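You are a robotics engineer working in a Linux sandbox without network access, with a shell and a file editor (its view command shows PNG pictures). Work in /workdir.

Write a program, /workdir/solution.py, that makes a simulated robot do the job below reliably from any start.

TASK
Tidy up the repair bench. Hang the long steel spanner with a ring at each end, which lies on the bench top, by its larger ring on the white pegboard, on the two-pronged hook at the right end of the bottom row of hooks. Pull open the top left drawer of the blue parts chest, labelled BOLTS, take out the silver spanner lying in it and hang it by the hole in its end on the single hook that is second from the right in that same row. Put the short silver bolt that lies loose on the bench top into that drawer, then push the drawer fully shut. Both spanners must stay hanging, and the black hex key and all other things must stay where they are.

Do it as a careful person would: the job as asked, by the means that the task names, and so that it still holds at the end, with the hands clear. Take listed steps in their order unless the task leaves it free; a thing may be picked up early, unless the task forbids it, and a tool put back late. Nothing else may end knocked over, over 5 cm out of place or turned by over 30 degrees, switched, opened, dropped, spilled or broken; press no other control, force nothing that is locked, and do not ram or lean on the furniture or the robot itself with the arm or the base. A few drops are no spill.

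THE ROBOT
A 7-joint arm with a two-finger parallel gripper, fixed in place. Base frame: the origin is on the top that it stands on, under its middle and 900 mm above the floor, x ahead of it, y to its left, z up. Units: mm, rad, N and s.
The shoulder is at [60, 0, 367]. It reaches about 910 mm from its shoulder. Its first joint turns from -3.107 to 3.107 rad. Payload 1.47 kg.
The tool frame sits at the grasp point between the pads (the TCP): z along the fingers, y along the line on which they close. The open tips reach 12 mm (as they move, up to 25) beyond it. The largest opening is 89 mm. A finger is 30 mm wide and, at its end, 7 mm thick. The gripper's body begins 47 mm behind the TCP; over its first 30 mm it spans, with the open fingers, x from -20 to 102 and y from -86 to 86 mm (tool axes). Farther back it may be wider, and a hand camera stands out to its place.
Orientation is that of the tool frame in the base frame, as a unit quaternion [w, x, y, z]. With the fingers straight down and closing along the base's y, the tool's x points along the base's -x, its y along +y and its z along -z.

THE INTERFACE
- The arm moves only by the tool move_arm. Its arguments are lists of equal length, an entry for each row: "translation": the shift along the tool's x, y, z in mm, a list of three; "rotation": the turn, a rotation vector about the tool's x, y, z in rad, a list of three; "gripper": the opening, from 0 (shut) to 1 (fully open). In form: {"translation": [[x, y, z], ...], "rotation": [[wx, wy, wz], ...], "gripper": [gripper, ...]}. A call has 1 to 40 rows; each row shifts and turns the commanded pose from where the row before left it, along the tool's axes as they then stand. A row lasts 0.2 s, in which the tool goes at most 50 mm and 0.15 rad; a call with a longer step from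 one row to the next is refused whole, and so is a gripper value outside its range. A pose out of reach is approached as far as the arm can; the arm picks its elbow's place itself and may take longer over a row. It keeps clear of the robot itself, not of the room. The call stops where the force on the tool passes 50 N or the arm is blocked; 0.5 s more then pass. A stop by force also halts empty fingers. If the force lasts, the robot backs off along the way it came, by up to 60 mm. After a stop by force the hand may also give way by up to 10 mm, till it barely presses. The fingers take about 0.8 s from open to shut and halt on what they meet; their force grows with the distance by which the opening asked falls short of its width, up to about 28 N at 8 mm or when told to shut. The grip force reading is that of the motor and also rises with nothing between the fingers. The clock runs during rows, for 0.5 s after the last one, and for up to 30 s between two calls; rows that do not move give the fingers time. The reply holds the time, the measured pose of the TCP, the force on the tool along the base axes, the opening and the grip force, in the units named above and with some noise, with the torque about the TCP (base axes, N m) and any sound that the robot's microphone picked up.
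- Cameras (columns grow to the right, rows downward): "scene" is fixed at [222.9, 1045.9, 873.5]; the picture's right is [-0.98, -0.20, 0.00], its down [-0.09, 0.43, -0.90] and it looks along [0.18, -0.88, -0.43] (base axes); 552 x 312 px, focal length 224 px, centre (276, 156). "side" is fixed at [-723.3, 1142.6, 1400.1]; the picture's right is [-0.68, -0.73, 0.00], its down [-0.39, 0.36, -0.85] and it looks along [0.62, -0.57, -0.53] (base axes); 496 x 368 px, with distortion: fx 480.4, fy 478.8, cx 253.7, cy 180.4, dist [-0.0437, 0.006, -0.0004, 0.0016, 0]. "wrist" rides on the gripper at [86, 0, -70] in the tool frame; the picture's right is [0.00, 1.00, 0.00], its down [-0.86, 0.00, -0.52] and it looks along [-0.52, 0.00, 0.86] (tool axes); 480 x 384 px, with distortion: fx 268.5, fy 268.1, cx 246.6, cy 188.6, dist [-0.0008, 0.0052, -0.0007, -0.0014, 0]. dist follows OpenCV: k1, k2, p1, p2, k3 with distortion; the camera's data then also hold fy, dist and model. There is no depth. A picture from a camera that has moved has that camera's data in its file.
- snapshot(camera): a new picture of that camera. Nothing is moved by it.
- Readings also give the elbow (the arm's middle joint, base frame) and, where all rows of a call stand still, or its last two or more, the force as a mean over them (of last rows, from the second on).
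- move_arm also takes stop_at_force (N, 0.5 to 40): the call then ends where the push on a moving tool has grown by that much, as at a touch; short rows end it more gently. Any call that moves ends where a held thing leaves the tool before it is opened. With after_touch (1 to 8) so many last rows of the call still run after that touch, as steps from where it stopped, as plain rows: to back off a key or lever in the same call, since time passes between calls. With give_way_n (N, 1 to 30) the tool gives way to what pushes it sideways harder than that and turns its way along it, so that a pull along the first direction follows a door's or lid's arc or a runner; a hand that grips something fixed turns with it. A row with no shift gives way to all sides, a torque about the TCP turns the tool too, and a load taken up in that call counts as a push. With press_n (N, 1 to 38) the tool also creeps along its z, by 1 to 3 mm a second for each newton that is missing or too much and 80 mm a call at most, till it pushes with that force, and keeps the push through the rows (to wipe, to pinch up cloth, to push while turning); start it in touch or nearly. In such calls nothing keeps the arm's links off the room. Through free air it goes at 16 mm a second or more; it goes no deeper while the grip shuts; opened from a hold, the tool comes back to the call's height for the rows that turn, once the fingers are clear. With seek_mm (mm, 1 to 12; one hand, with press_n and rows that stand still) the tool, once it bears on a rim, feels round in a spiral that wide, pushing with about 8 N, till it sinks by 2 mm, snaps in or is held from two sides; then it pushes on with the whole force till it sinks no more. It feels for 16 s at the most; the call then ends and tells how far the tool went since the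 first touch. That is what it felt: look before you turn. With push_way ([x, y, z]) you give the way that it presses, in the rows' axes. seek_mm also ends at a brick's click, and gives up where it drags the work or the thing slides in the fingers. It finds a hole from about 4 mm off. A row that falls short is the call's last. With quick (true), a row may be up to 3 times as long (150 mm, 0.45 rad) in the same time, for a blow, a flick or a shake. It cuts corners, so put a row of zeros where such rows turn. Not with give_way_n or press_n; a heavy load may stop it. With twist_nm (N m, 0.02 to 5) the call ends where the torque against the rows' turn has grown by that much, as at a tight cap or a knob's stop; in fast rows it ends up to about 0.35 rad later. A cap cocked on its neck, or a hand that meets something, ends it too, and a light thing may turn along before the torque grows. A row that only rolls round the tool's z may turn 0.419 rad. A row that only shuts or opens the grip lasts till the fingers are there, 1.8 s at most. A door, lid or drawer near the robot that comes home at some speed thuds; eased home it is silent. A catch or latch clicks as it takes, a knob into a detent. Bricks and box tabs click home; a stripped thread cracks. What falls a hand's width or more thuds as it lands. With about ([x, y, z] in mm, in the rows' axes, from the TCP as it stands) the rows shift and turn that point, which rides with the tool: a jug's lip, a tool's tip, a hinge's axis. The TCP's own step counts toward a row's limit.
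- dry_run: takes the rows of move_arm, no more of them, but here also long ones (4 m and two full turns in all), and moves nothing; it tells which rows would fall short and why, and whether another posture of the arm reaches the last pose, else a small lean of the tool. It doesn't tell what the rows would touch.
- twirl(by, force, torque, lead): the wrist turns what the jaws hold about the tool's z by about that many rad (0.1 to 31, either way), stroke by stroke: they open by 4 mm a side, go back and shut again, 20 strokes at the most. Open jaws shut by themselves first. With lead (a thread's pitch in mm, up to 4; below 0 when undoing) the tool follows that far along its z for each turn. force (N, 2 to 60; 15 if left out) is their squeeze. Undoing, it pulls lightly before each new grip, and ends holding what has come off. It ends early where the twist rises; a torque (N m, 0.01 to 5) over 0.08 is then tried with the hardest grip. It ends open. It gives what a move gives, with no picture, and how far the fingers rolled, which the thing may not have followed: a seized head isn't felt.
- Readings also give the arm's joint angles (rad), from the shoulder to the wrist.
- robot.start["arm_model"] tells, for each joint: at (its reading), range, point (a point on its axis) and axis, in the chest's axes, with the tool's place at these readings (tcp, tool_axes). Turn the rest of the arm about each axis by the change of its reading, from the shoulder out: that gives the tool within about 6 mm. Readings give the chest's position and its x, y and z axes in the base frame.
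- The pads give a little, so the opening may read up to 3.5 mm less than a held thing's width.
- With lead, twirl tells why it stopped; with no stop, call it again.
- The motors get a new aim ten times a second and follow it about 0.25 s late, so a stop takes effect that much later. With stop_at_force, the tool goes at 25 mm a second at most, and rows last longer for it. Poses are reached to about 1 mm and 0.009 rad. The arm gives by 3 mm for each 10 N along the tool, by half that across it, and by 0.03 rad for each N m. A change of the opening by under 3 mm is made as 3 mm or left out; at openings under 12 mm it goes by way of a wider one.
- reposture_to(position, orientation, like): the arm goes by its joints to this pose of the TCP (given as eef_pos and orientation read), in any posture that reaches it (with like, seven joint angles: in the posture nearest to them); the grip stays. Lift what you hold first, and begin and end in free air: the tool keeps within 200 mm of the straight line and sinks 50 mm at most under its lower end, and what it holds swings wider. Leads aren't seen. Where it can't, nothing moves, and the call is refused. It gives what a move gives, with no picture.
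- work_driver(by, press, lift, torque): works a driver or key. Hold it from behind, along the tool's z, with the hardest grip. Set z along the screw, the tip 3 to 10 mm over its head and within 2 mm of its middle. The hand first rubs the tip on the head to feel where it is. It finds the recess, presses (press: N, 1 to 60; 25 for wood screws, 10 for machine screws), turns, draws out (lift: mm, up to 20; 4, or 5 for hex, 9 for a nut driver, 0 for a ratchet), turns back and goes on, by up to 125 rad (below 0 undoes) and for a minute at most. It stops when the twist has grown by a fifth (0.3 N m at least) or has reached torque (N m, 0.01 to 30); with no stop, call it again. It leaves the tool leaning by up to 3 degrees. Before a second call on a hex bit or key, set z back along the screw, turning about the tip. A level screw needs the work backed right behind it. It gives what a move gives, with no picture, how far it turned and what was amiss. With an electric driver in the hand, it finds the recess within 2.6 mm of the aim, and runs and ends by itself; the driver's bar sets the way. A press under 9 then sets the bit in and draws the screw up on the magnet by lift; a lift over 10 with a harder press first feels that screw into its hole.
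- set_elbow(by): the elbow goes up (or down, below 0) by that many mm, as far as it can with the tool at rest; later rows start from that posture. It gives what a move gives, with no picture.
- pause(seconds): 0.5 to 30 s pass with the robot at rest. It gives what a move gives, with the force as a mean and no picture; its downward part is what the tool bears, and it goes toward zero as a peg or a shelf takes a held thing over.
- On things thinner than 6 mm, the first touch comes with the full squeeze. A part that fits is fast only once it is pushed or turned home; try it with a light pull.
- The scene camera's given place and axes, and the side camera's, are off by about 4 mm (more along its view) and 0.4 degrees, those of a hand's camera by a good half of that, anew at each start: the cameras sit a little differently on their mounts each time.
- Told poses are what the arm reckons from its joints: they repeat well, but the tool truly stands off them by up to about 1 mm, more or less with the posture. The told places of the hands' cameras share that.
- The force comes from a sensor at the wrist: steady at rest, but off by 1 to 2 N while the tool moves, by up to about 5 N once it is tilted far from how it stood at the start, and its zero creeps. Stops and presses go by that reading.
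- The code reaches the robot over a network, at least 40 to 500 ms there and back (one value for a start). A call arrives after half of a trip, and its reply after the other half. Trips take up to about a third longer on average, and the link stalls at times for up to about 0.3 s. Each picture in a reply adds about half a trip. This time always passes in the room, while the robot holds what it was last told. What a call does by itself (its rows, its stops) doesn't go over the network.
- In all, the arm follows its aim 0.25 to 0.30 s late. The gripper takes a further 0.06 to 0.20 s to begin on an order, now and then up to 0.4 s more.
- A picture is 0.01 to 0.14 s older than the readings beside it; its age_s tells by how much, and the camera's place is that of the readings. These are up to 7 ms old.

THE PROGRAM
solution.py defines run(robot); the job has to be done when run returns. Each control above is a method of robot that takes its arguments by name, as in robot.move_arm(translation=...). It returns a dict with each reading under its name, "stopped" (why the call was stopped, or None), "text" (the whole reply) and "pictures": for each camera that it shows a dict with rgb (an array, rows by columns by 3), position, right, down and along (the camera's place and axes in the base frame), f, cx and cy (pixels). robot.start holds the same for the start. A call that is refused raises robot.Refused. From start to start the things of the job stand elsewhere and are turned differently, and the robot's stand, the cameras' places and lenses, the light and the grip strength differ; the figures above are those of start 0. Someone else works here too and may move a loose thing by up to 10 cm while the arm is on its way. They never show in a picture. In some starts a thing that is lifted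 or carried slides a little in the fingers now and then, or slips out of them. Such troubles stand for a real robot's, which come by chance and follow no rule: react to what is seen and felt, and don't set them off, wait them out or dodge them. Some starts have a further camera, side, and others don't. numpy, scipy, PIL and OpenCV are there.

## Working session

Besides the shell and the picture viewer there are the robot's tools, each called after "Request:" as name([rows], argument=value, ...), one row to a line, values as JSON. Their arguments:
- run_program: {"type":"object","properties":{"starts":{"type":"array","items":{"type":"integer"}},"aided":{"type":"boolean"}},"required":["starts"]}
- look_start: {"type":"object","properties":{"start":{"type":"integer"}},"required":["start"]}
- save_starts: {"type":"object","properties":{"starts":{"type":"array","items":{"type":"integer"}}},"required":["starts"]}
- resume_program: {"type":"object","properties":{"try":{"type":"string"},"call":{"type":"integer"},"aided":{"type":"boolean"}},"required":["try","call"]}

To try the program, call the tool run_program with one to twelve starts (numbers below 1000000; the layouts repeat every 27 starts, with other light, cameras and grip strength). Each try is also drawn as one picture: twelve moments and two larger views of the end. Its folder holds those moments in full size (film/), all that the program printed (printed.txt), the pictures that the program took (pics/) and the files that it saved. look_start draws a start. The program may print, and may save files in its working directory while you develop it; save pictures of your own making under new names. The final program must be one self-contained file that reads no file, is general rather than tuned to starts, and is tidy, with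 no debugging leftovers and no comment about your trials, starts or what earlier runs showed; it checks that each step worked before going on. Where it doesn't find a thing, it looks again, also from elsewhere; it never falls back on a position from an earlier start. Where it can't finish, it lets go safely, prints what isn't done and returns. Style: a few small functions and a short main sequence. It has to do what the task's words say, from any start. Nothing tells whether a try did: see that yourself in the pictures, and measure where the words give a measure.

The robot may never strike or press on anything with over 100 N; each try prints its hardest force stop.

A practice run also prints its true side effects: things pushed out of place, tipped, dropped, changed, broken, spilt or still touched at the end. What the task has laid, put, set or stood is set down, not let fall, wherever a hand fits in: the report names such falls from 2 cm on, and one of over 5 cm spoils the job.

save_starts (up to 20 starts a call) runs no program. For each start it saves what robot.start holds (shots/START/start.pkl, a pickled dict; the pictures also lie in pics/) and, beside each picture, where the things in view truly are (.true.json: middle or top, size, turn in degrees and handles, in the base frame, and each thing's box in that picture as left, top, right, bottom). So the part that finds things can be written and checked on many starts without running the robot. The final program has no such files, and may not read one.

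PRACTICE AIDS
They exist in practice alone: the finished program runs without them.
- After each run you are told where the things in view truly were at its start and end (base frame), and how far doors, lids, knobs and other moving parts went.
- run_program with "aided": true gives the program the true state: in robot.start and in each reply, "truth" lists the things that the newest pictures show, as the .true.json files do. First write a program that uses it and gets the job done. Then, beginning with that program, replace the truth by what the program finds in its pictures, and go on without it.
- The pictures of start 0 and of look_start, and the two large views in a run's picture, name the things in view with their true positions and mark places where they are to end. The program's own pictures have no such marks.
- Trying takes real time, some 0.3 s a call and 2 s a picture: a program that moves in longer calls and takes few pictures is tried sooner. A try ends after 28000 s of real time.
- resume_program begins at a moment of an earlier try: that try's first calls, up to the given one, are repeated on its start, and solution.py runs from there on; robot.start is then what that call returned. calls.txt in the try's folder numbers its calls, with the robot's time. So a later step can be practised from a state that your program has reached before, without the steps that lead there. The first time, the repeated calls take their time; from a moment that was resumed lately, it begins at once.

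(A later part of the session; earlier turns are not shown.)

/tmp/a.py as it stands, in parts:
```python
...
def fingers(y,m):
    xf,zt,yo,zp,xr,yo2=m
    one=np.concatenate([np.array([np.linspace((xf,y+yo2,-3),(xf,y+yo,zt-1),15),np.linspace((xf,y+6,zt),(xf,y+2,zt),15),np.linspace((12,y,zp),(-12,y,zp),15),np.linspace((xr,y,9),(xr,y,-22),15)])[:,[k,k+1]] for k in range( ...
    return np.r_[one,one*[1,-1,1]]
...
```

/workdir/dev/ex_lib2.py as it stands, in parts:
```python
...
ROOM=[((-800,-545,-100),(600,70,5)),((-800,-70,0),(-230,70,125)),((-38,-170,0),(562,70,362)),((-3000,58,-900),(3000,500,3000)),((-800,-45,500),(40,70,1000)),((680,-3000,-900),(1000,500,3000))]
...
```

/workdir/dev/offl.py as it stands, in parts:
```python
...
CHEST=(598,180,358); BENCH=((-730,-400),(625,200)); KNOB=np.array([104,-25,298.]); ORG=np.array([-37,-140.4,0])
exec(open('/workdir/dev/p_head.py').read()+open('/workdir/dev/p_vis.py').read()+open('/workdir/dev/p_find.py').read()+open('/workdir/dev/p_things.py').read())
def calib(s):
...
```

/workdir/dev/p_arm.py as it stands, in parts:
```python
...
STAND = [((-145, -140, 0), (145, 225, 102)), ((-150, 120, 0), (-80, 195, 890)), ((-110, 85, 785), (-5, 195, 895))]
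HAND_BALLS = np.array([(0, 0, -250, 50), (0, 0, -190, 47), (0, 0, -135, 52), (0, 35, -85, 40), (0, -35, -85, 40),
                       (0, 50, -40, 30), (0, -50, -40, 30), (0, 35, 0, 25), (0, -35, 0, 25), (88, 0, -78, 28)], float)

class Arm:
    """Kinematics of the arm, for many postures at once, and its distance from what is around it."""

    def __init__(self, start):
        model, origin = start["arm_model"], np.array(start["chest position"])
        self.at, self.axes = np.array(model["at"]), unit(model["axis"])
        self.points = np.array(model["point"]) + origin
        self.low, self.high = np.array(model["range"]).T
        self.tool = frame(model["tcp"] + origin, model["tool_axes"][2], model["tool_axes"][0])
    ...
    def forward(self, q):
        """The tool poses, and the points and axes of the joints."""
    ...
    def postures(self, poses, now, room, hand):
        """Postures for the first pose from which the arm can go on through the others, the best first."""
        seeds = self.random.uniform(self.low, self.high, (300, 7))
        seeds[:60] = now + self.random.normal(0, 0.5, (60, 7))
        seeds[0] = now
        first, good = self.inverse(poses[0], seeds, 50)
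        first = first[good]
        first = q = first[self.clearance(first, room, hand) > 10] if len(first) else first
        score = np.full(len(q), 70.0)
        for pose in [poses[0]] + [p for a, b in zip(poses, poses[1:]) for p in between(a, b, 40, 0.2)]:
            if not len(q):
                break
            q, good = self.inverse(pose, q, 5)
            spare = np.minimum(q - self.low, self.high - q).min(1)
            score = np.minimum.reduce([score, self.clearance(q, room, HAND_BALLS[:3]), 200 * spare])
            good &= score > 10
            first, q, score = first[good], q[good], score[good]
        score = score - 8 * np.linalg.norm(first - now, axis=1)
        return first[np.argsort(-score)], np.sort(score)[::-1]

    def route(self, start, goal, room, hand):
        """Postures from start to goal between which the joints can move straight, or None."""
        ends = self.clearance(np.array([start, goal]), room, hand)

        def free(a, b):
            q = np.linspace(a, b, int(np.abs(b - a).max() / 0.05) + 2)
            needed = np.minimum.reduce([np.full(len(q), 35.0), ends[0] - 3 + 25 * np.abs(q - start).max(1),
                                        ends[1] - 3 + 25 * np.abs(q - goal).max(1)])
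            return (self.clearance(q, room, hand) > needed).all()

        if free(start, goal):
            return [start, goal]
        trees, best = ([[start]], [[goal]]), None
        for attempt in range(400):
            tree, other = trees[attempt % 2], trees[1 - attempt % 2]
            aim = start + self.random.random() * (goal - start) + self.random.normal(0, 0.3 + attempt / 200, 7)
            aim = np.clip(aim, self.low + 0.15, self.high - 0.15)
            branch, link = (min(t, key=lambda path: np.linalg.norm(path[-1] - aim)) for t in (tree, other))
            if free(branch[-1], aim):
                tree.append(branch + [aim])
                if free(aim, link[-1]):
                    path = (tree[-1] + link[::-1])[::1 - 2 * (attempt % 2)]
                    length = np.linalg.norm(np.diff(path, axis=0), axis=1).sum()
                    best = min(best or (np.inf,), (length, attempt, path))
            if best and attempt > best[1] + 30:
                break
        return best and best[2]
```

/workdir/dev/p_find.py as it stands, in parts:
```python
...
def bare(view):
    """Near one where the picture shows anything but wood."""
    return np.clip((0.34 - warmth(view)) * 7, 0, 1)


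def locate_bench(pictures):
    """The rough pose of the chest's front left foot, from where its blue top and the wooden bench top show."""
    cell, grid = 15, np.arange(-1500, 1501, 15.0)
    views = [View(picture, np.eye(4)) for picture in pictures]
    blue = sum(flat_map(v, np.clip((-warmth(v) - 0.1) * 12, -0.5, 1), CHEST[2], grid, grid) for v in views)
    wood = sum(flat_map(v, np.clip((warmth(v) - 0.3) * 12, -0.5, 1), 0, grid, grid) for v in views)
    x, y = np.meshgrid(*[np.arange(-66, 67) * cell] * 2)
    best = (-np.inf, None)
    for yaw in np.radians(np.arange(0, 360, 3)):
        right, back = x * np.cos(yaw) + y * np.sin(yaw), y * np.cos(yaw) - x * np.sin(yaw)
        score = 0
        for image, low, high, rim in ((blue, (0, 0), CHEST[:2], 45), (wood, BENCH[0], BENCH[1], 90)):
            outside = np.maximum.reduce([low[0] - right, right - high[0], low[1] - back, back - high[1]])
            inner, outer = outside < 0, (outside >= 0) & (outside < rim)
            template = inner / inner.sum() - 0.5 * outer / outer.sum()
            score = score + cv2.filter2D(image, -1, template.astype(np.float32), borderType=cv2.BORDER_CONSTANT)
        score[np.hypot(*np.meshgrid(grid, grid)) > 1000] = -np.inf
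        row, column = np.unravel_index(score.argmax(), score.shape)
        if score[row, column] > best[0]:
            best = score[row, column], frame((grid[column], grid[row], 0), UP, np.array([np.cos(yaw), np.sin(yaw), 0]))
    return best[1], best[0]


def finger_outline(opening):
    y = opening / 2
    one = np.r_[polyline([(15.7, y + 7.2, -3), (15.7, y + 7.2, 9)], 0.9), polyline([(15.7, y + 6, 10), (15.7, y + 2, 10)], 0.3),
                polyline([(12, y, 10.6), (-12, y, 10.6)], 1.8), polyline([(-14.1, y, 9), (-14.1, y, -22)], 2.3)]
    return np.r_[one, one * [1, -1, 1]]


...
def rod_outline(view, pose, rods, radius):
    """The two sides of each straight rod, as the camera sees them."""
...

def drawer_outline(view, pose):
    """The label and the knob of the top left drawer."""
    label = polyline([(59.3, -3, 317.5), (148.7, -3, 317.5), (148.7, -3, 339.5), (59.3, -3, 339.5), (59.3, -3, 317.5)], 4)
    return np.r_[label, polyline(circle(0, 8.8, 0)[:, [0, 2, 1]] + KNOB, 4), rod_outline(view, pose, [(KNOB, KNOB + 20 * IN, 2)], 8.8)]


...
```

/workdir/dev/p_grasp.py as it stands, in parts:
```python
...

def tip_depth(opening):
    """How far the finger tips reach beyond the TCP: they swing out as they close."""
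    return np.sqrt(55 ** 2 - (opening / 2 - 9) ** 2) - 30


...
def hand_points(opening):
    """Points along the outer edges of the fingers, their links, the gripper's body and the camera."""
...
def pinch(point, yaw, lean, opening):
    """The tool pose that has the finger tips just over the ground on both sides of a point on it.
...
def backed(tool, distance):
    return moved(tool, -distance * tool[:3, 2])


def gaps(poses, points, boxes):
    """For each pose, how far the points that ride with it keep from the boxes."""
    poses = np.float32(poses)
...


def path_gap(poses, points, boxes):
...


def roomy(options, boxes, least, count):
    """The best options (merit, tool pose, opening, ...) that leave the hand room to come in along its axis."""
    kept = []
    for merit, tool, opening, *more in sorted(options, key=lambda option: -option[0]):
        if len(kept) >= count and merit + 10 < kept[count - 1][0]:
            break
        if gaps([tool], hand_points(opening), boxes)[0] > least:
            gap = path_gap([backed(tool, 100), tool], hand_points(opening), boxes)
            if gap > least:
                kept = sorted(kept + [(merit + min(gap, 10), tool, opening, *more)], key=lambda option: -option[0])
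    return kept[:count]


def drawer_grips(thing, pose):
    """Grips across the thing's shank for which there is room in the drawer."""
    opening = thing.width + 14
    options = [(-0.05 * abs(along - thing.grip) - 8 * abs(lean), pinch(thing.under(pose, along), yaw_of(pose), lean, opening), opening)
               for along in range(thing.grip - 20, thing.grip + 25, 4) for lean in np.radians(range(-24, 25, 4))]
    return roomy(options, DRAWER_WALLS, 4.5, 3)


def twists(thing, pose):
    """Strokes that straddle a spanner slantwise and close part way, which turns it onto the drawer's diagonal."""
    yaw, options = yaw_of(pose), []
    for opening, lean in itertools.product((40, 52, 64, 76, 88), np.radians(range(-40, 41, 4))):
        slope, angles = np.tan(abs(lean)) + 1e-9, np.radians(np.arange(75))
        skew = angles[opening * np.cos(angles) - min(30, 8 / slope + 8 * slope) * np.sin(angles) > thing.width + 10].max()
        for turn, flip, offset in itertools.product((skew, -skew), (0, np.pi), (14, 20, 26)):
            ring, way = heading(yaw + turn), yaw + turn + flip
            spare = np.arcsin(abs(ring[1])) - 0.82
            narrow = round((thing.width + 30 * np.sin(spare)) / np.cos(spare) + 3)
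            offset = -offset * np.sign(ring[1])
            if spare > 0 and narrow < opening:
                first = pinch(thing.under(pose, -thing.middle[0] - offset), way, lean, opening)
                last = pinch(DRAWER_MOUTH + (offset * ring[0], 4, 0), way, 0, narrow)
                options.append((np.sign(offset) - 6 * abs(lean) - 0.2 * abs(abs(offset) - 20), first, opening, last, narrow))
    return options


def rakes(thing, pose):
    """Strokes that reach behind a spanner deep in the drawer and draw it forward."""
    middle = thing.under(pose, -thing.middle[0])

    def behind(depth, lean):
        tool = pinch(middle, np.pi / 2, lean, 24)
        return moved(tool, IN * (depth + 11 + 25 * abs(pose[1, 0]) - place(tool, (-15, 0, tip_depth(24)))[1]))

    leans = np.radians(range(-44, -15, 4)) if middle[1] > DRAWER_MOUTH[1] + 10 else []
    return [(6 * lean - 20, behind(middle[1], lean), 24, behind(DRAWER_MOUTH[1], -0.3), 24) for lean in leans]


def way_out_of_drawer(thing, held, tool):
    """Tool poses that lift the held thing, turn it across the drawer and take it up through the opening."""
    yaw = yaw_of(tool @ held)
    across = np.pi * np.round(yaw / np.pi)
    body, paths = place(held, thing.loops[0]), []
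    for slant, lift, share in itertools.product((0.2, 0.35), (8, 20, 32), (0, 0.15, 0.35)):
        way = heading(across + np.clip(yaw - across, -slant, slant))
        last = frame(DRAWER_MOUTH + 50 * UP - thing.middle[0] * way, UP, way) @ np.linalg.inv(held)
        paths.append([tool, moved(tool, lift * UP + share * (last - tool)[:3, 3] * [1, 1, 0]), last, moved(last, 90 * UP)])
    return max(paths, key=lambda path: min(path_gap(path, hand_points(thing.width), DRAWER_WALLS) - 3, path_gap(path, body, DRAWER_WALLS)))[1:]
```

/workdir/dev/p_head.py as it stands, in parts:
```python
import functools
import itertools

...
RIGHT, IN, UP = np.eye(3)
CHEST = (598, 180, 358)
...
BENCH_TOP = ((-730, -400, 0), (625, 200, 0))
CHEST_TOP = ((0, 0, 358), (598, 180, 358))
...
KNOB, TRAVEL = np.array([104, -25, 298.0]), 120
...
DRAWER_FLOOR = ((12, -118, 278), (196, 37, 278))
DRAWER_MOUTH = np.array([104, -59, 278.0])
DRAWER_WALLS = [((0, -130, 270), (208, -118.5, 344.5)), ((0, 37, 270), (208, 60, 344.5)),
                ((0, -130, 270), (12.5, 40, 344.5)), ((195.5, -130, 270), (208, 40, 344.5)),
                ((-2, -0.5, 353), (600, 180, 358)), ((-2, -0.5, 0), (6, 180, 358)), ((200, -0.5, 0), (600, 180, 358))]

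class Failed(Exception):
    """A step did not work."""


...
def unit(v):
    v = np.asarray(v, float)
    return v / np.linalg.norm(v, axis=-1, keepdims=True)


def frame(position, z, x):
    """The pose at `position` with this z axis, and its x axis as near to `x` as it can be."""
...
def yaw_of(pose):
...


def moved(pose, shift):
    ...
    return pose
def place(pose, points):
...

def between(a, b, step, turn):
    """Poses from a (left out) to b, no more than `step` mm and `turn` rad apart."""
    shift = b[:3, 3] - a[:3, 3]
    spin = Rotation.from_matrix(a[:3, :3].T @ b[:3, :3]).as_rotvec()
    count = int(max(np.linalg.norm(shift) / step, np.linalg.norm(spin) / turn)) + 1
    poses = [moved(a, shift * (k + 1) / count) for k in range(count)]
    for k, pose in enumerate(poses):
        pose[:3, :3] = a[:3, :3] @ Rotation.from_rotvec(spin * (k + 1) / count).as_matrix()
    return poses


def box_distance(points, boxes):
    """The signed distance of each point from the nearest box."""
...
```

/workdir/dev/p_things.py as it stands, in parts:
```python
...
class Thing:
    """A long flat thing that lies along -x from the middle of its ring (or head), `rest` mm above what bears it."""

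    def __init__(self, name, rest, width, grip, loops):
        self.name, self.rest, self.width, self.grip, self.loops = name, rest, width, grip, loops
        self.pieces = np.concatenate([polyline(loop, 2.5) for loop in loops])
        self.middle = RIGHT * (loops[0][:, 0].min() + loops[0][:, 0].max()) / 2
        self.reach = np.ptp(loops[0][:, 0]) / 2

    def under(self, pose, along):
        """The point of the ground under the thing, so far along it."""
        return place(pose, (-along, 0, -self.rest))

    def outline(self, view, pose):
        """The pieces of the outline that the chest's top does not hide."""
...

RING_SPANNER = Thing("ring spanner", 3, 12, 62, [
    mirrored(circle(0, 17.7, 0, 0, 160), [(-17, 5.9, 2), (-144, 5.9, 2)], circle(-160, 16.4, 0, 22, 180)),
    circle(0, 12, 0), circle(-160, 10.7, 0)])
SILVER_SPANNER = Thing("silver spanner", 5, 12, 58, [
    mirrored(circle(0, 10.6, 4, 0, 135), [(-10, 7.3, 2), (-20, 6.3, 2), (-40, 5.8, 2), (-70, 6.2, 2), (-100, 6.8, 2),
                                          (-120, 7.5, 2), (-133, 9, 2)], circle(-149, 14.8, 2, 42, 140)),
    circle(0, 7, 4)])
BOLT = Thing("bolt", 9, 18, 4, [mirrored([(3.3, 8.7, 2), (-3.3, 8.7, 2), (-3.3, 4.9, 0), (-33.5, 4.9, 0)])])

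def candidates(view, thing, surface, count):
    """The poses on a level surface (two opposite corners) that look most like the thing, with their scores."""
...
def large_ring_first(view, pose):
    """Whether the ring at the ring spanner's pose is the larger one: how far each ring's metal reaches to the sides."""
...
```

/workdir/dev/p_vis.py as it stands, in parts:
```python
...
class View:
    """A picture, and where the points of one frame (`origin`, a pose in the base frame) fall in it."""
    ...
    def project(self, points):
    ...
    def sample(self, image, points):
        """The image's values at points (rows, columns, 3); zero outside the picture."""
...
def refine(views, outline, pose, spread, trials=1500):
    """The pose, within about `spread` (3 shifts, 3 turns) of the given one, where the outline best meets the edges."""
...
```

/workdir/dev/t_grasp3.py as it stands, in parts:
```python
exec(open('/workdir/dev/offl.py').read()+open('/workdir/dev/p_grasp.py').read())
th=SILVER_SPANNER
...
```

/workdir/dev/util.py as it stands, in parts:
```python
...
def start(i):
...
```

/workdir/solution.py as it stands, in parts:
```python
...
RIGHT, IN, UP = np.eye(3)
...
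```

```bash
cd /workdir; python - <<'E'
s=open('dev/p_arm.py').read()
a=s.index('        if free(start, goal):')
s=s[:a]+'''        def shortened(path):
            rest, path = np.concatenate([np.linspace(a, b, 6)[1:] for a, b in zip(path, path[1:])]), path[:1]
            while len(rest):
                far = next((k for k in range(len(rest) - 1, 0, -1) if free(path[-1], rest[k])), 0)
                path, rest = path + [rest[far]], rest[far + 1:]
            return path

        if free(start, goal):
            return [start, goal]
        trees, found = ([[start]], [[goal]]), []
        for attempt in range(400):
            tree, other = trees[attempt % 2], trees[1 - attempt % 2]
            aim = start + self.random.random() * (goal - start) + self.random.normal(0, 0.3 + attempt / 200, 7)
            aim = np.clip(aim, self.low + 0.15, self.high - 0.15)
            branch, link = (min(t, key=lambda path: np.linalg.norm(path[-1] - aim)) for t in (tree, other))
            if free(branch[-1], aim):
                tree.append(branch + [aim])
                if free(aim, link[-1]):
                    found.append((tree[-1] + link[::-1])[::1 - 2 * (attempt % 2)])
            if len(found) > 3:
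                break
        return shortened(shortened(min(found, key=length)[::-1])[::-1]) if found else None

    def stages(self, a, b, most):
        """Postures from a (left out) to b, between which the tool goes nearly straight."""
        first, middle, last = self.forward(np.array([a, (a + b) / 2, b]))[0][:, :, 3]
        if np.abs(b - a).max() < most and np.linalg.norm(middle - (first + last) / 2) < 90 and middle[2] > min(first[2], last[2]) - 25:
            return [b]
        return self.stages(a, (a + b) / 2, most) + self.stages((a + b) / 2, b, most)
'''
s=s.replace('''class Arm:''','''def length(path):
    return np.linalg.norm(np.diff(path, axis=0), axis=1).sum()


class Arm:''')
s=s.replace('''        score = score - 8 * np.linalg.norm(first - now, axis=1)
        return first[np.argsort(-score)], np.sort(score)[::-1]''','''        score = score - 8 * np.linalg.norm(first - now, axis=1) - 15 * (first[:, 5] < 0)
        return [(score[k], first[k]) for k in np.argsort(-score)[:3]]''')
s=s.replace('"""Postures for the first pose from which the arm can go on through the others, the best first."""','"""The best postures, with their scores, for the first pose from which the arm can go on through the others."""')
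open('dev/p_arm.py','w').write(s)
s=open('dev/p_find.py').read()
s=s.replace("    return best[1], best[0]","    return best[1]").replace("\n\n\n\ndef drawer_outline","\n\n\ndef drawer_outline")
open('dev/p_find.py','w').write(s.rstrip('\n')+'\n')
E
cat > dev/p_bot.py <<'E'


# ---------------------------------------------------------------- the robot

class Bot:
    """The robot, moved in the frame of the chest, with what it knows of the drawer and of the thing in its hand."""

    def __init__(self, robot):
        self.robot, self.arm, self.origin = robot, Arm(robot.start), np.eye(4)
        self.drawer, self.thing, self.held, self.way_out = 0, None, None, []
        self.read(robot.start)
        self.asked, fingers = self.opening, finger_outline(self.opening)
        view = View(robot.start["pictures"]["wrist"], self.tool)
        self.lens = -refine([view], lambda *_: fingers, np.eye(4), (8, 6, 8, 0, 0, 0.01))[0][:3, 3]

    @property
    def pose(self):
        return np.linalg.inv(self.origin) @ self.tool

    @property
    def boxes(self):
        return ROOM + [OPEN_DRAWER] * bool(self.drawer > 10)

    def read(self, reply):
        """Take in a reply, and tell whether its call ran to the end."""
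        self.tool = np.eye(4)
        self.tool[:3] = np.c_[Rotation.from_quat(np.roll(reply["orientation"], -1)).as_matrix(), reply["eef_pos"]]
        self.joints, self.opening = np.array(reply["joint angles"]), reply["opening"]
        if self.thing and self.opening < 4:
            lost, self.thing = self.thing, None
            raise Failed(f"the {lost.name} slipped out of the fingers")
        return not reply.get("stopped")

    def picture(self):
        """A picture of the hand's camera, whose place is corrected by where the fingers show in it."""
        picture = dict(self.robot.snapshot(camera="wrist")["pictures"]["wrist"])
        picture["position"] = picture["position"] + self.tool[:3, :3] @ self.lens
        return picture

    def view(self):
        return View(self.picture(), self.origin)

    def grip(self, opening):
        self.asked = opening
        self.read(self.robot.move_arm(translation=[[0, 0, 0]], rotation=[[0, 0, 0]], gripper=[min(opening / 89, 1)]))

    def move(self, *poses, step=45, force=None, opening=None):
        """Go through the poses in rows of `step` mm, but only up to a touch of `force`. Tell whether none came."""
        path = [self.pose]
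        for pose in poses:
            path += between(path[-1], pose, step, min(0.14, step / 50))
        rows = [np.linalg.inv(a) @ b for a, b in zip(path, path[1:] + path[-1:])]
        openings = np.linspace(self.asked, self.asked if opening is None else opening, len(rows) + 1)[1:]
        self.asked = openings[-1]
        for k in range(0, len(rows), 40):
            part = np.array(rows[k:k + 40])
            if not self.read(self.robot.move_arm(
                    translation=part[:, :3, 3].tolist(), rotation=Rotation.from_matrix(part[:, :3, :3]).as_rotvec().tolist(),
                    gripper=np.minimum(openings[k:k + 40] / 89, 1).tolist(), **({"stop_at_force": force} if force else {}))):
                return False
        return True

    def go(self, *poses, **how):
        """A move that has to arrive."""
        if not self.move(*poses, **how) or apart(self.pose, poses[-1]) > 6:
            raise Failed("the hand did not get where it should")

    def touch(self, pose, way, force):
        """Feel along `way` for something that is expected at the pose, and tell how far beyond it that was."""
        if self.move(moved(pose, -7 * way), step=15, force=8) and self.move(moved(pose, 9 * way), step=1, force=force):
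            raise Failed("the hand felt nothing where it should")
        return (self.pose - pose)[:3, 3] @ way

    def back_out(self):
        """Return to free air."""
        poses, self.way_out = self.way_out, []
        if poses:
            self.move(*poses, step=20)

    def travel(self, options, merits=itertools.repeat(0)):
        """Go to the first pose of one option, in a posture that reaches its other poses too; return its number."""
        room, hand = (np.linalg.inv(self.origin), self.boxes), HAND_BALLS
        if self.thing:
            along = np.outer(np.linspace(0, 2, 5), self.thing.middle)
            hand = np.r_[hand, np.c_[place(self.held, along), np.full(5, 22)]]
        for most in (1.3, 0.9, 0.6, 0.6):
            goals = [(score + merit, number, posture) for number, (poses, merit) in enumerate(zip(options, merits))
                     for score, posture in self.arm.postures([self.origin @ pose for pose in poses], self.joints, room, hand)]
            best = (-np.inf, None, None)
            for score, number, posture in sorted(goals, key=lambda goal: -goal[0])[:8]:
                path = score > best[0] and self.arm.route(self.joints, posture, room, hand)
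                if path:
                    best = max(best, (score - 12 * (length(path) - length([path[0], path[-1]])), number, path), key=lambda b: b[0])
            _, number, path = best
            if path and self.follow(path, self.origin @ options[number][0], most):
                return number
        raise Failed("the arm found no way")

    def follow(self, path, last, most):
        """Take the joints along a path that ends at the tool pose `last`; tell whether that worked."""
        stages = [q for a, b in zip(path, path[1:]) for q in self.arm.stages(a, b, most)]
        try:
            for posture, tool in zip(stages, [*self.arm.forward(np.array(stages))[0][:-1], last[:3]]):
                turn = np.roll(Rotation.from_matrix(tool[:, :3]).as_quat(), 1)
                if not self.read(self.robot.reposture_to(position=tool[:, 3].tolist(), orientation=turn.tolist(), like=posture.tolist())):
                    return False
        except self.robot.Refused:
            return False
        return True
E
cat > dev/p_task.py <<'E'


# ---------------------------------------------------------------- finding, taking and setting down

# Places to look from: the point looked at, the camera's distance, and the surface that is searched.
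OVER_BENCH = [((-113, -150, 0), 480, BENCH_TOP), ((-60, -260, 0), 380, BENCH_TOP), ((-60, -70, 0), 380, BENCH_TOP),
              ((-400, -130, 0), 480, BENCH_TOP), ((220, -170, 0), 420, BENCH_TOP), ((150, 50, 358), 300, CHEST_TOP)]
OVER_DRAWER = [((104, -75, 278), 260, DRAWER_FLOOR), ((104, -45, 278), 280, DRAWER_FLOOR)]


def look_at(bot, point, distance):
    """Bring the hand's camera over a point."""
    options = []
    for way in map(heading, np.radians(range(0, 360, 45))):
        tool = frame(point, 0.36 * way - UP, way)
        options.append([moved(tool, -tool[:3, :3] @ ((86, 0, -70) + distance * unit((-0.38, 0, 0.92))))])
    bot.travel(options)


def find_bench(bot):
    """Set the robot's frame to that of the parts chest."""
    pictures = list(bot.robot.start["pictures"].values())

    def fit(origin, spread, trials):
        bot.origin, score = refine([View(picture, np.eye(4)) for picture in pictures], chest_outline, origin, spread, trials)
        return score > 0.22

    for _ in range(3):
        if fit(locate_bench(pictures), (150, 45, 0, 0, 0, 0.13), 8000):
            bot.go(moved(bot.pose, IN * min(0, -60 - bot.pose[1, 3])))
            look_at(bot, *OVER_BENCH[0][:2])
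            pictures.append(bot.picture())
            if fit(bot.origin, (25, 25, 0, 0, 0, 0.07), 3000):
                return
        else:
            bot.move(moved(bot.pose, 40 * bot.pose[:3, 0]), force=5)
            pictures.append(bot.picture())
    raise Failed("the bench and the parts chest were not found")


def sight(view, thing, pose, near):
    """The thing's pose, if it lies within about `near` mm of the given one."""
    pose, score = refine([view], thing.outline, pose, (near, near, 0, 0, 0, min(0.3, near / thing.reach)))
    return pose if score > 0.5 else None


def search(bot, thing, lookouts, misses):
    """Where the thing lies, and a view of it; `misses` are poses at which a closer look did not show it."""
    for point, distance, surface in lookouts:
        with contextlib.suppress(Failed):
            look_at(bot, point, distance)
        view = bot.view()
        for pose, score in candidates(view, thing, surface, 4):
            hidden = surface is BENCH_TOP and box_distance(place(pose, thing.middle), ROOM[1:3]) < -25
            if score > thing.likeness and not hidden and all(apart(pose, miss) > 12 for miss in misses):
                return refine([view], thing.outline, pose, (4, 4, 0, 0, 0, 6 / thing.reach), 400)[0], view
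    raise Failed(f"the {thing.name} was not found")


def in_drawer(pose):
    return DRAWER_FLOOR[0][2] < pose[2, 3] < CHEST[2]


def open_grips(bot, thing, pose, view):
    """Grips on a thing that lies in the open, clear of the furniture, the robot's stand and what lies beside it."""
    options, stand = [], np.linalg.inv(bot.origin)
    for opening, shift, lean, flip in itertools.product((thing.width + 20, thing.width + 12), thing.leeway,
                                                        np.radians(range(-24, 25, 12)), (0, np.pi)[:1 + (thing is BOLT)]):
        along = thing.grip + shift
        x, y = np.meshgrid(np.arange(-16, 17, 2), np.outer((1, -1), np.arange(thing.width / 2 + 6, opening / 2 + 10)))
        clutter = view.sample(bare(view), place(pose, np.dstack([x - along, y, 0 * x - thing.rest]))).mean()
        tool = pinch(thing.under(pose, along), yaw_of(pose) + flip, lean, opening)
        if gaps([bot.origin @ tool], hand_points(opening), STAND)[0] > 2:
            options.append((0.2 * opening - 0.2 * abs(shift) - 25 * abs(lean) - 100 * clutter, tool, opening))
    return roomy(options, bot.boxes[1:] if pose[2, 3] < CHEST[2] else ROOM[2:], 3, 12)


def lower_onto(bot, thing, pose, options):
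    """Bring the open fingers down beside the thing, looking on the way; return the option used, or None if it is not there."""
    number = bot.travel([[backed(option[1], 130), *option[1::2]] for option in options], [2 * option[0] for option in options])
    _, tool, opening, *rest = options[number]
    grip = np.linalg.inv(pose) @ tool
    bot.grip(opening)
    pose = sight(bot.view(), thing, pose, 10)
    if pose is not None and (thing is not RING_SPANNER or True):
        bot.way_out = [backed(pose @ grip, 130)]
        bot.go(backed(pose @ grip, 100), backed(pose @ grip, 35), step=20, force=8)
        pose = sight(bot.view(), thing, pose, 4)
    if pose is None:
        return None
    tool = pose @ grip
    bot.way_out = [backed(tool, 130)]
    if bot.touch(tool, tool[:3, 2], 4) < -4:
        raise Failed(f"a finger landed on something beside the {thing.name}")
    bot.move(moved(bot.pose, 0.9 * UP))
    return np.linalg.inv(grip), rest


def pick_up(bot, thing, lookouts):
    """Find the thing, turn it in the drawer if the hand has no room there, take it by its sides and lift it clear."""
    misses = []
    for _ in range(8):
        pose, view = search(bot, thing, lookouts, misses)
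        if in_drawer(pose):
            strokes = twists(thing, pose) + rakes(thing, pose)
            options = drawer_grips(thing, pose) or roomy(strokes, DRAWER_WALLS, 4.5, 3) or roomy(strokes, DRAWER_WALLS, 2, 3)
        else:
            options = open_grips(bot, thing, pose, view)
        found = options and lower_onto(bot, thing, pose, options)
        if not found:
            misses.append(pose)
        elif found[1]:
            last, opening = found[1]
            bot.move(moved(last, (bot.pose[2, 3] - found_height(last)) * 0 * UP), step=2, force=10, opening=opening)
            bot.grip(opening + 5)
            bot.way_out = [backed(bot.pose, 130)]
        else:
            bot.grip(0)
            if abs(bot.opening - thing.width) > 4.5:
                bot.grip(thing.width + 14)
                raise Failed(f"the fingers missed the {thing.name}")
            bot.thing, bot.held = thing, found[0]
            if in_drawer(pose):
                bot.way_out = way_out_of_drawer(thing, bot.held, bot.pose)
            return bot.back_out()
        bot.back_out()
    raise Failed(f"the {thing.name} could not be taken")
E
```

```text
(no output)
```

```bash
cd /workdir; python - <<'E'
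s=open('dev/p_head.py').read()
s=s.replace("import functools\n","import collections\nimport contextlib\nimport functools\n")
s=s.replace('''def between(''','''def apart(a, b):
    """How far two poses differ, in mm; a turn counts as it shows 100 mm from its axis."""
    return np.linalg.norm((a - b)[:3] * (100, 100, 100, 1), axis=0).max()


def between(''')
s=s.replace('''

class Failed''','''
# A hook: the bend of the prong that is used, where its prongs are beside that, and their length. A ring goes over
# the raised tip at `pitch`, `aside` mm off its middle, and is left `depth` mm behind the bend.
Hook = collections.namedtuple("Hook", "bend prongs length pitch aside depth")
DOUBLE_HOOK = Hook((48, 111.3, 722.4), (0, -22), 82, 0.6, 3, 25)
SINGLE_HOOK = Hook((-217, 121.4, 721.8), (0,), 72, 0.95, 0, 6.5)
TIP, PRONG = np.array([0, -7.6, 18]), np.array([0, 1, -0.052])


class Failed''')
open('dev/p_head.py','w').write(s)

s=open('dev/p_things.py').read()
s=s.replace('''    def __init__(self, name, rest, width, grip, loops):
        self.name, self.rest, self.width, self.grip, self.loops = name, rest, width, grip, loops
''','''    def __init__(self, name, rest, width, grip, leeway, loops):
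        self.name, self.rest, self.width, self.loops = name, rest, width, loops
        self.grip, self.leeway = grip, leeway
''')
s=s.replace('3, 12, 62, [','3, 12, 62, (-16, 0, 16), [').replace('5, 12, 58, [','5, 12, 58, range(-20, 25, 4), [').replace('9, 18, 4, [','9, 18, 4, (-8, 0, 8), [')
s=s.replace('''`rest` mm above what bears it."""''','''`rest` mm above what bears it.

    It is `width` wide where it is taken, which is `grip` mm along it, or further by one of the values of `leeway`.
    """''')
open('dev/p_things.py','w').write(s)

s=open('dev/p_grasp.py').read()
a=s.index('def roomy'); b=s.index('def twists')
s=s[:a]+'''def roomy(grips, boxes, least, count):
    """The best of the grips that leave the hand room to come in along its axis."""
    kept = []
    for grip in sorted(grips, key=lambda grip: -grip.merit):
        if len(kept) >= count and grip.merit + 10 < kept[count - 1].merit:
            break
        if gaps([grip.tool], hand_points(grip.opening), boxes)[0] > least:
            gap = path_gap([backed(grip.tool, 100), grip.tool], hand_points(grip.opening), boxes)
            if gap > least:
                kept = sorted(kept + [grip._replace(merit=grip.merit + min(gap, 10))], key=lambda grip: -grip.merit)
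    return kept[:count]


def pinches(thing, pose, openings, leans):
    """Grips across the thing. A spanner's ring is on the camera's side, where it shows."""
    return [Grip(0.2 * opening - 0.08 * abs(shift) - 10 * abs(lean),
                 pinch(thing.under(pose, thing.grip + shift), yaw_of(pose) + flip, lean, opening), opening)
            for opening, shift, lean in itertools.product(openings, thing.leeway, np.radians(leans))
            for flip in ((0, np.pi) if thing is BOLT else (0,))]


def open_grips(thing, pose, view, origin, boxes):
    """Grips on a thing that lies in the open, clear of the furniture, the robot's stand and what lies beside it."""
    grips, foreign = [], bare(view)
    for grip in pinches(thing, pose, (thing.width + 20, thing.width + 12), range(-24, 25, 12)):
        x, y = np.meshgrid(np.arange(-16, 17, 2), np.outer((1, -1), np.arange(thing.width / 2 + 6, grip.opening / 2 + 10)))
        along = place(np.linalg.inv(pose) @ grip.tool, (0, 0, tip_depth(grip.opening)))[0]
        clutter = view.sample(foreign, place(pose, np.dstack([x + along, y, 0 * x - thing.rest]))).mean()
        if path_gap([origin @ backed(grip.tool, 100), origin @ grip.tool], hand_points(grip.opening), STAND) > 2:
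            grips.append(grip._replace(merit=grip.merit - 100 * clutter))
    return roomy(grips, boxes, 3, 10)


'''+s[b:]
s=s.replace("options.append((np.sign(offset) - 6 * abs(lean) - 0.2 * abs(abs(offset) - 20), first, opening, last, narrow))","options.append(Grip(np.sign(offset) - 6 * abs(lean) - 0.2 * abs(abs(offset) - 20), first, opening, last, narrow))")
s=s.replace("return [(6 * lean - 20,","return [Grip(6 * lean - 20,")
s=s.replace('''def way_out_of_drawer''','''def drawer_grips(thing, pose):
    """Grips on a spanner in the drawer or, where the hand has no room for one, strokes that move it to a better place."""
    strokes = twists(thing, pose) + rakes(thing, pose)
    return (roomy(pinches(thing, pose, [thing.width + 14], range(-24, 25, 4)), DRAWER_WALLS, 4.5, 3)
            or roomy(strokes, DRAWER_WALLS, 4.5, 3) or roomy(strokes, DRAWER_WALLS, 2, 3))


def sweep(first, stroke):
    """The poses of a stroke, which keep the finger tips level while the fingers close."""
    poses = between(first, stroke.last, apart(first, stroke.last) / 24, 0.03)
    tips = [place(pose, hand_points(round(opening)))[:, 2].min()
            for pose, opening in zip([first] + poses, np.linspace(stroke.opening, stroke.narrow, len(poses) + 1))]
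    return [moved(pose, UP * (tips[0] + 0.5 - tip)) for pose, tip in zip(poses, tips[1:])]


def way_out_of_drawer''')
s=s.replace('''def tip_depth''','''# A way to straddle a thing. A stroke goes on from there to the pose `last` and the opening `narrow`.
Grip = collections.namedtuple("Grip", "merit tool opening last narrow", defaults=(None, None))


def tip_depth''')
open('dev/p_grasp.py','w').write(s)

s=open('dev/p_bot.py').read()
s=s.replace('''        openings = np.linspace(self.asked, self.asked if opening is None else opening, len(rows) + 1)[1:]
''','''        openings = np.interp(np.arange(len(rows)), (-1, len(rows) - 2), (self.asked, opening or self.asked))
''')
s=s.replace('''    def move(self''','''    def release(self, opening):
        self.thing = None
        self.grip(opening)

    def move(self''')
open('dev/p_bot.py','w').write(s)

s=open('dev/p_find.py').read()
s=s.replace('''def drawer_outline''','''def hook_outline(view, pose, hook):
    bends = np.outer(hook.prongs, RIGHT)
    return rod_outline(view, pose, [rod for b in bends for rod in ((b + TIP, b, 1.5), (b, b + hook.length * PRONG, 4))], 2.2)


def drawer_outline''')
open('dev/p_find.py','w').write(s)
E
cat > dev/p_task.py <<'E'


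# ---------------------------------------------------------------- finding, taking and setting down

# Places to look from: the point looked at, the camera's distance, and the surface that is searched.
OVER_BENCH = [((-113, -150, 0), 480, BENCH_TOP), ((-60, -260, 0), 380, BENCH_TOP), ((-60, -70, 0), 380, BENCH_TOP),
              ((150, 50, 358), 300, CHEST_TOP), ((-400, -130, 0), 480, BENCH_TOP), ((220, -170, 0), 420, BENCH_TOP)]
OVER_DRAWER = [((104, -75, 278), 260, DRAWER_FLOOR), ((104, -45, 278), 290, DRAWER_FLOOR)]


def look_at(bot, point, distance):
    """Bring the hand's camera over a point, with the fingers out of its way."""
    tools = [frame(point, 0.36 * way - UP, way) for way in map(heading, np.radians(range(0, 360, 45)))]
    bot.travel([[moved(tool, -tool[:3, :3] @ ((86, 0, -70) + distance * unit((-0.38, 0, 0.92))))] for tool in tools])
    if bot.opening < 80:
        bot.grip(89)


def find_bench(bot):
    """Set the robot's frame to that of the parts chest."""
    pictures = list(bot.robot.start["pictures"].values())

    def fit(origin, spread, trials):
        bot.origin, score = refine([View(picture, np.eye(4)) for picture in pictures], chest_outline, origin, spread, trials)
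        return score > 0.22

    for _ in range(3):
        if fit(locate_bench(pictures), (150, 45, 0, 0, 0, 0.13), 8000):
            bot.go(moved(bot.pose, IN * min(0, -60 - bot.pose[1, 3])))
            look_at(bot, *OVER_BENCH[0][:2])
            pictures.append(bot.picture())
            if fit(bot.origin, (25, 25, 0, 0, 0, 0.07), 3000):
                return
        else:
            bot.move(moved(bot.pose, 30 * bot.pose[:3, 0]), force=5)
            pictures.append(bot.picture())
    raise Failed("the bench and the parts chest were not found")


def sight(view, thing, pose, near):
    """The thing's pose, if it lies within about `near` mm of the given one."""
    pose, score = refine([view], thing.outline, pose, (near, near, 0, 0, 0, min(0.3, near / thing.reach)))
    return pose if score > 0.5 else None


def search(bot, thing, lookouts, misses=()):
    """Where the thing lies, and a view of it; `misses` are poses at which a closer look did not show it."""
    for point, distance, surface in lookouts:
        with contextlib.suppress(Failed):
            look_at(bot, point, distance)
        view = bot.view()
        for pose, score in candidates(view, thing, surface, 4):
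            likely = score > 0.5
            if surface is BENCH_TOP:
                likely = score > 0.85 and box_distance(place(pose, thing.middle), ROOM[1:3]) > -25
            if likely and sum(apart(pose, miss) < 15 for miss in misses) < 2:
                return refine([view], thing.outline, pose, (4, 4, 0, 0, 0, 6 / thing.reach), 400)[0], view
    raise Failed(f"the {thing.name} was not found")


def in_drawer(pose):
    return DRAWER_MOUTH[2] < pose[2, 3] < CHEST[2]


def straddle(bot, thing, pose, grips):
    """Bring the open fingers down beside the thing, looking on the way. Return the grip used, or None if it has moved."""
    grip = grips[bot.travel([[backed(g.tool, 130), g.tool] + ([] if g.last is None else [g.last]) for g in grips],
                            [3 * g.merit for g in grips])]
    offset = np.linalg.inv(pose) @ grip.tool
    bot.grip(grip.opening)
    for distance, near in ((35, 6), (0, 4)):
        pose = sight(bot.view(), thing, pose, near)
        if pose is None:
            return None
        tool = pose @ offset
        bot.way_out = [backed(tool, 130)]
        if distance:
            bot.go(backed(tool, 110), backed(tool, distance), step=15, force=8)
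    if bot.touch(tool, tool[:3, 2], 4) < -4:
        raise Failed(f"a finger landed on something beside the {thing.name}")
    bot.move(moved(bot.pose, 0.9 * UP))
    return grip


def pick_up(bot, thing, lookouts):
    """Find the thing, take it by its sides and lift it clear. A bolt that is in the drawer is left there."""
    misses = []
    for _ in range(8):
        pose, view = search(bot, thing, lookouts, misses)
        if in_drawer(pose) and thing is BOLT:
            return
        boxes = bot.boxes[1:] if pose[2, 3] < CHEST[2] else ROOM[2:]
        grips = drawer_grips(thing, pose) if in_drawer(pose) else open_grips(thing, pose, view, bot.origin, boxes)
        grip = grips and straddle(bot, thing, pose, grips)
        if not grip:
            misses.append(pose)
        elif grip.last is not None:
            bot.move(*sweep(bot.pose, grip), force=10, opening=grip.narrow)
            bot.way_out = [backed(bot.pose, 130)]
            bot.grip(bot.opening + 5)
        else:
            bot.grip(0)
            if abs(bot.opening - thing.width) > 4.5:
                bot.grip(grip.opening)
                raise Failed(f"the fingers missed the {thing.name}")
            bot.thing, bot.held = thing, np.linalg.inv(grip.tool) @ pose
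            if in_drawer(pose):
                bot.way_out = way_out_of_drawer(thing, bot.held, bot.pose)
            return bot.back_out()
        bot.back_out()
    raise Failed(f"the {thing.name} could not be taken")


def set_down(bot, spot, boxes):
    """Lower what the hand holds till it rests at the spot, and let it go."""
    thing = bot.thing
    poses = [frame(spot + thing.rest * UP - thing.middle[0] * way, UP, way) for way in map(heading, np.radians(range(0, 360, 30)))]
    grips = roomy([Grip(0, pose @ np.linalg.inv(bot.held), thing.width + 12) for pose in poses], boxes, 4, 6)
    grip = grips[bot.travel([[backed(g.tool, 130), g.tool] for g in grips], [3 * g.merit for g in grips])]
    bot.way_out = [backed(grip.tool, 130)]
    if bot.touch(grip.tool, grip.tool[:3, 2], 4) < -18:
        raise Failed(f"the {thing.name} met something on its way down")
    bot.release(grip.opening)
    bot.back_out()


# ---------------------------------------------------------------- hanging

def upright(position, pitch):
    """The pose of a spanner whose ring is at the top and tipped back toward the pegboard by `pitch`."""
    return frame(position, UP * np.sin(pitch) - IN * np.cos(pitch), UP)


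def threading(hook, bend):
    """The poses that take a ring down over the hook's tip, round its bend and along its prong."""
    corners = [upright(bend + hook.aside * RIGHT + offset, pitch) for offset, pitch in (
        (2.1 * TIP, hook.pitch), (0.35 * TIP, hook.pitch), ((0, 0.7, 1.2), 0.57), (6.5 * PRONG, 0.15), (hook.depth * PRONG, 0.06))]
    return corners[:1] + [pose for a, b in zip(corners, corners[1:]) for pose in between(a, b, 2, 0.03)]


def measure_hold(bot, picture):
    """See how the spanner sits in the fingers."""
    pivot = moved(np.eye(4), -RIGHT * bot.held[0, 3])
    pieces = bot.thing.pieces - pivot[:3, 3]
    pieces = pieces[pieces[:, 0, 0] > 16]
    pose, score = refine([View(picture, bot.tool)], lambda *_: pieces, bot.held @ pivot, (12, 1.5, 2.5, 0.04, 0.2, 0.04))
    if score < 0.35:
        raise Failed(f"the {bot.thing.name} does not show in the fingers as it should")
    bot.held = pose @ np.linalg.inv(pivot)


def aim_at_hook(bot, hook):
    """Look at the hook and the held ring from both sides, then from over the tip; return where the hook's bend is."""
    bend, views = np.array(hook.bend), []
    stations = [upright(bend + TIP + (side, -55, 15), 0) for side in (45, -45)]
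    path = [pose @ np.linalg.inv(bot.held) for pose in threading(hook, bend)[::12]]
    orders = [stations, stations[::-1]]
    stations = orders[bot.travel([[pose @ np.linalg.inv(bot.held) for pose in order] + path for order in orders])]
    for number in range(3):
        if number:
            bot.go((stations[1] if number == 1 else threading(hook, bend)[0]) @ np.linalg.inv(bot.held), step=20)
        bot.way_out = [stations[1] @ np.linalg.inv(bot.held)] * (number == 2)
        picture = bot.picture()
        measure_hold(bot, picture)
        views.append(View(picture, bot.origin))
        if number:
            spread = (14, 14, 6, 0, 0, 0.02) if number == 1 else (3, 3, 3, 0, 0, 0.02)
            pose, score = refine(views, functools.partial(hook_outline, hook=hook), moved(np.eye(4), bend), spread, 3000)
            if score < 0.35:
                raise Failed("the hook does not show")
            bend = pose[:3, 3]
    return bend


def hangs(bot, thing, ring):
    """Whether the spanner shows, from one of a few places, hanging with its ring there."""
    start = bot.pose
    for side in (0, 40, -40):
        bot.go(moved(start, (side, -50, 10)), opening=89)
        if refine([bot.view()], lambda *_: thing.pieces, upright(ring, 0), (6, 6, 6, 0.1, 0.1, 0.1))[1] > 0.3:
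            return True
    return False


def hang(bot, thing, hook, lookouts):
    if not bot.thing:
        pick_up(bot, thing, lookouts)
    path = [pose @ np.linalg.inv(bot.held) for pose in threading(hook, aim_at_hook(bot, hook))]
    bot.go(path[0])
    bot.way_out = path[::-1] + bot.way_out
    if not bot.move(*path[1:], force=4):
        bot.way_out = bot.way_out[np.argmin([apart(pose, bot.pose) for pose in bot.way_out]):]
        raise Failed(f"the {thing.name} caught on the hook")
    if bot.move(moved(bot.pose, -UP * (thing.hole + 4)), step=1, force=3):
        raise Failed(f"the hook does not bear the {thing.name}")
    ring, bot.way_out = (bot.pose @ bot.held)[:3, 3], [moved(bot.pose, -60 * IN)]
    bot.release(36)
    bot.back_out()
    if not hangs(bot, thing, ring):
        raise Failed(f"the {thing.name} does not show on its hook")


# ---------------------------------------------------------------- the drawer

def knob_grip(out):
    """The tool pose that holds the knob, slantwise from above, when the drawer is so far out."""
    return frame(KNOB + (0, -8.5 - out, 6), IN * np.sin(0.7) - UP * np.cos(0.7), -IN)


def see_drawer(bot):
    """See how far the drawer is out. While it is shut, the chest's corner shows and gives the chest's place closely."""
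    start = bot.pose
    for side in (0, -40, 40):
        if side:
            bot.go(moved(start, side * RIGHT))
        view = View(bot.picture(), np.eye(4))
        if bot.drawer < 10:
            origin, score = refine([view], corner_outline, bot.origin, (12, 12, 3, 0, 0, 0.03), 3000)
            if score < 0.45:
                continue
            bot.origin = origin
        pose, score = refine([view], drawer_outline, bot.origin @ moved(np.eye(4), -TRAVEL / 2 * IN), (0, 0.6 * TRAVEL, 0, 0, 0, 0))
        if score > 0.3:
            bot.drawer = -(np.linalg.inv(bot.origin) @ pose)[1, 3]
            return
    raise Failed("the drawer's front does not show")


def slide_drawer(bot, goal):
    """Take the knob, and pull or push the drawer to the end of its travel."""
    bot.travel([[backed(knob_grip(bot.drawer), 100), knob_grip(bot.drawer), knob_grip(goal), backed(knob_grip(goal), 100)]])
    see_drawer(bot)
    grip, way = knob_grip(bot.drawer), -IN if goal else IN
    bot.go(backed(grip, 35), opening=45)
    bot.way_out = [backed(grip, 100)]
    bot.move(grip, step=10, force=8)
    bot.grip(0)
    gripped, end = abs(bot.opening - 17.5) < 4, moved(bot.pose, (bot.drawer - goal) * IN)
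    if gripped:
        bot.move(moved(end, -8 * way), step=15, force=38)
        for force in (12, 25):
            bot.move(moved(end, 14 * way), step=2, force=force)
            if (bot.pose - end)[:3, 3] @ way > -3:
                break
        bot.drawer = goal + (end - bot.pose)[1, 3]
    bot.way_out = [backed(bot.pose, 100)]
    bot.grip(45)
    bot.back_out()
    see_drawer(bot)
    if not gripped or abs(bot.drawer - goal) > (6 if goal else 3):
        raise Failed(f"the drawer is {bot.drawer:.0f} mm out")


def stow_bolt(bot):
    if not bot.thing:
        pick_up(bot, BOLT, OVER_BENCH + OVER_DRAWER)
    if bot.thing:
        set_down(bot, DRAWER_MOUTH, DRAWER_WALLS)
    search(bot, BOLT, OVER_DRAWER)


# ---------------------------------------------------------------- the job

def put_aside(bot):
    """Lay what the hand holds on top of the chest."""
    with contextlib.suppress(Failed, bot.robot.Refused):
        if bot.thing:
            set_down(bot, np.array([150, 70, CHEST[2]]), ROOM[2:])


def persist(bot, step):
    """Try a step several times, now and then with a new grip; tell whether it worked."""
    for attempt in range(6):
        try:
            step()
            return True
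        except (Failed, bot.robot.Refused) as trouble:
            print(f"Trouble: {trouble}")
        with contextlib.suppress(Failed, bot.robot.Refused):
            bot.back_out()
        if attempt % 3 == 2:
            put_aside(bot)
    return False


def run(robot):
    bot = Bot(robot)
    steps = {"find the bench": lambda: find_bench(bot),
             "hang the ring spanner": lambda: hang(bot, RING_SPANNER, DOUBLE_HOOK, OVER_BENCH),
             "open the drawer": lambda: slide_drawer(bot, TRAVEL),
             "hang the silver spanner": lambda: hang(bot, SILVER_SPANNER, SINGLE_HOOK, OVER_DRAWER + OVER_BENCH),
             "put the bolt into the drawer": lambda: stow_bolt(bot),
             "shut the drawer": lambda: slide_drawer(bot, 0)}
    for number, step in enumerate(steps.values()):
        if not persist(bot, step):
            print("Not done: " + "; ".join(list(steps)[number:]))
            return
    print("The bench is tidy.")
E
python - <<'E'
s=open('/workdir/dev/p_things.py').read()
s=s.replace("        self.reach = np.ptp(loops[0][:, 0]) / 2\n","        self.reach, self.hole = np.ptp(loops[0][:, 0]) / 2, max(loop[0, 0] for loop in loops[1:] or loops)\n")
open('/workdir/dev/p_things.py','w').write(s)
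s=open('/workdir/dev/p_task.py').read()
s=s.replace("""    path = [pose @ np.linalg.inv(bot.held) for pose in threading(hook, aim_at_hook(bot, hook))]
""","""    bend = aim_at_hook(bot, hook)
    path = [pose @ np.linalg.inv(bot.held) for pose in threading(hook, bend)]
""")
open('/workdir/dev/p_task.py','w').write(s)
E
cat > dev/z_log.py <<'E'


# ======== development only
import pickle, sys, time
np.set_printoptions(precision=1, suppress=True, linewidth=200)
_S = {"views": [], "fits": []}
def LOG(*a):
    with open("dbg.txt", "a") as f: print(*a, file=f)
def _who(d=2):
    f = sys._getframe(d); names = []
    while f and len(names) < 3:
        if f.f_code.co_name not in ("w", "<lambda>", "persist", "run", "_run"): names.append(f.f_code.co_name)
        f = f.f_back
    return "<".join(names[:2])
def _pp(T): return f"{T[:3,3]} yaw {np.degrees(yaw_of(T)):.1f}"
_refine = refine
def refine(views, outline, pose, spread, trials=1500):
    P, s = _refine(views, outline, pose, spread, trials)
    D = np.linalg.inv(pose) @ P
    LOG(f"   FIT#{len(_S['fits'])}", _who(), f"score {s:.2f}", "at", _pp(P), "d", D[:3, 3], np.degrees(Rotation.from_matrix(D[:3, :3]).as_rotvec()))
    _S["fits"].append((_who(), s, [(np.uint8(v.rgb), v.project(place(P, outline(v, pose)))) for v in views[-3:]]))
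    if getattr(outline, "__self__", None) is RING_SPANNER: LOG("     large ring first %.2f" % large_ring_first(views[0], P))
    return P, s
_cand = candidates
def candidates(view, thing, surface, count):
    c = _cand(view, thing, surface, count)
    LOG("   CAND", thing.name, *[f"| {_pp(p)} {s:.2f}" for p, s in c[:3]])
    return c
class _R:
    def __init__(s, r): s.r, s.start, s.Refused, s.n, s.bot = r, r.start, r.Refused, 0, None
    def __getattr__(s, name):
        def w(**k):
            try: r = getattr(s.r, name)(**k)
            except s.Refused as e:
                LOG("REFUSED", name, str(e)[:150], np.round(k.get("like", 0), 2).tolist()); raise
            s.n += 1; b = s.bot
            if name == "snapshot":
                _S["views"].append((s.n, _who(), b.origin, b.tool, b.lens, r))
                for t in r.get("truth", []):
                    if t["name"] in ("19 mm ring spanner", "spanner", "axle bolt"):
                        LOG("     truth", t["name"], place(np.linalg.inv(b.origin), t["centre"]), round(t["yaw"] - np.degrees(yaw_of(b.origin))), t.get("tilt"))
                return r
            extra = [f"{a}: {str(v)[:90]}" for a, v in r.items() if "reach" in a or "sound" in a or "heard" in a]
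            q = np.round(r["joint angles"], 1).tolist()
            LOG(s.n, f"{r['time_s']:.0f}s", _who(), len(k["translation"]) if name == "move_arm" else "R", place(np.linalg.inv(b.origin), r["eef_pos"]),
                "F", b.origin[:3, :3].T @ r["contact_force"], "op", r["opening"], r["finger_force"], q if name != "move_arm" else "", (r["stopped"] or "")[:75], *extra)
            return r
        return w
_init = Bot.__init__
def _i(self, robot):
    robot.bot = self; _init(self, robot)
Bot.__init__ = _i
_print = print
def print(*a, **k):
    _print(*a, **k)
    if "file" not in k: LOG("PRINT", *a)
_run = run
def run(robot):
    r = _R(robot)
    try: _run(r)
    finally:
        pickle.dump(_S, open("log.pkl", "wb")); LOG("cpu", time.process_time())
E
cat > build.sh <<'E'
cd /workdir/dev
cat p_head.py p_arm.py p_vis.py p_find.py p_things.py p_grasp.py p_bot.py p_task.py > ../final.py
if [ "$1" = final ]; then cp ../final.py ../solution.py; else cat ../final.py z_log.py > ../solution.py; fi
cd ..; python -c "import solution" && wc -l final.py
E
sh build.sh
```

```text
1045 final.py
```

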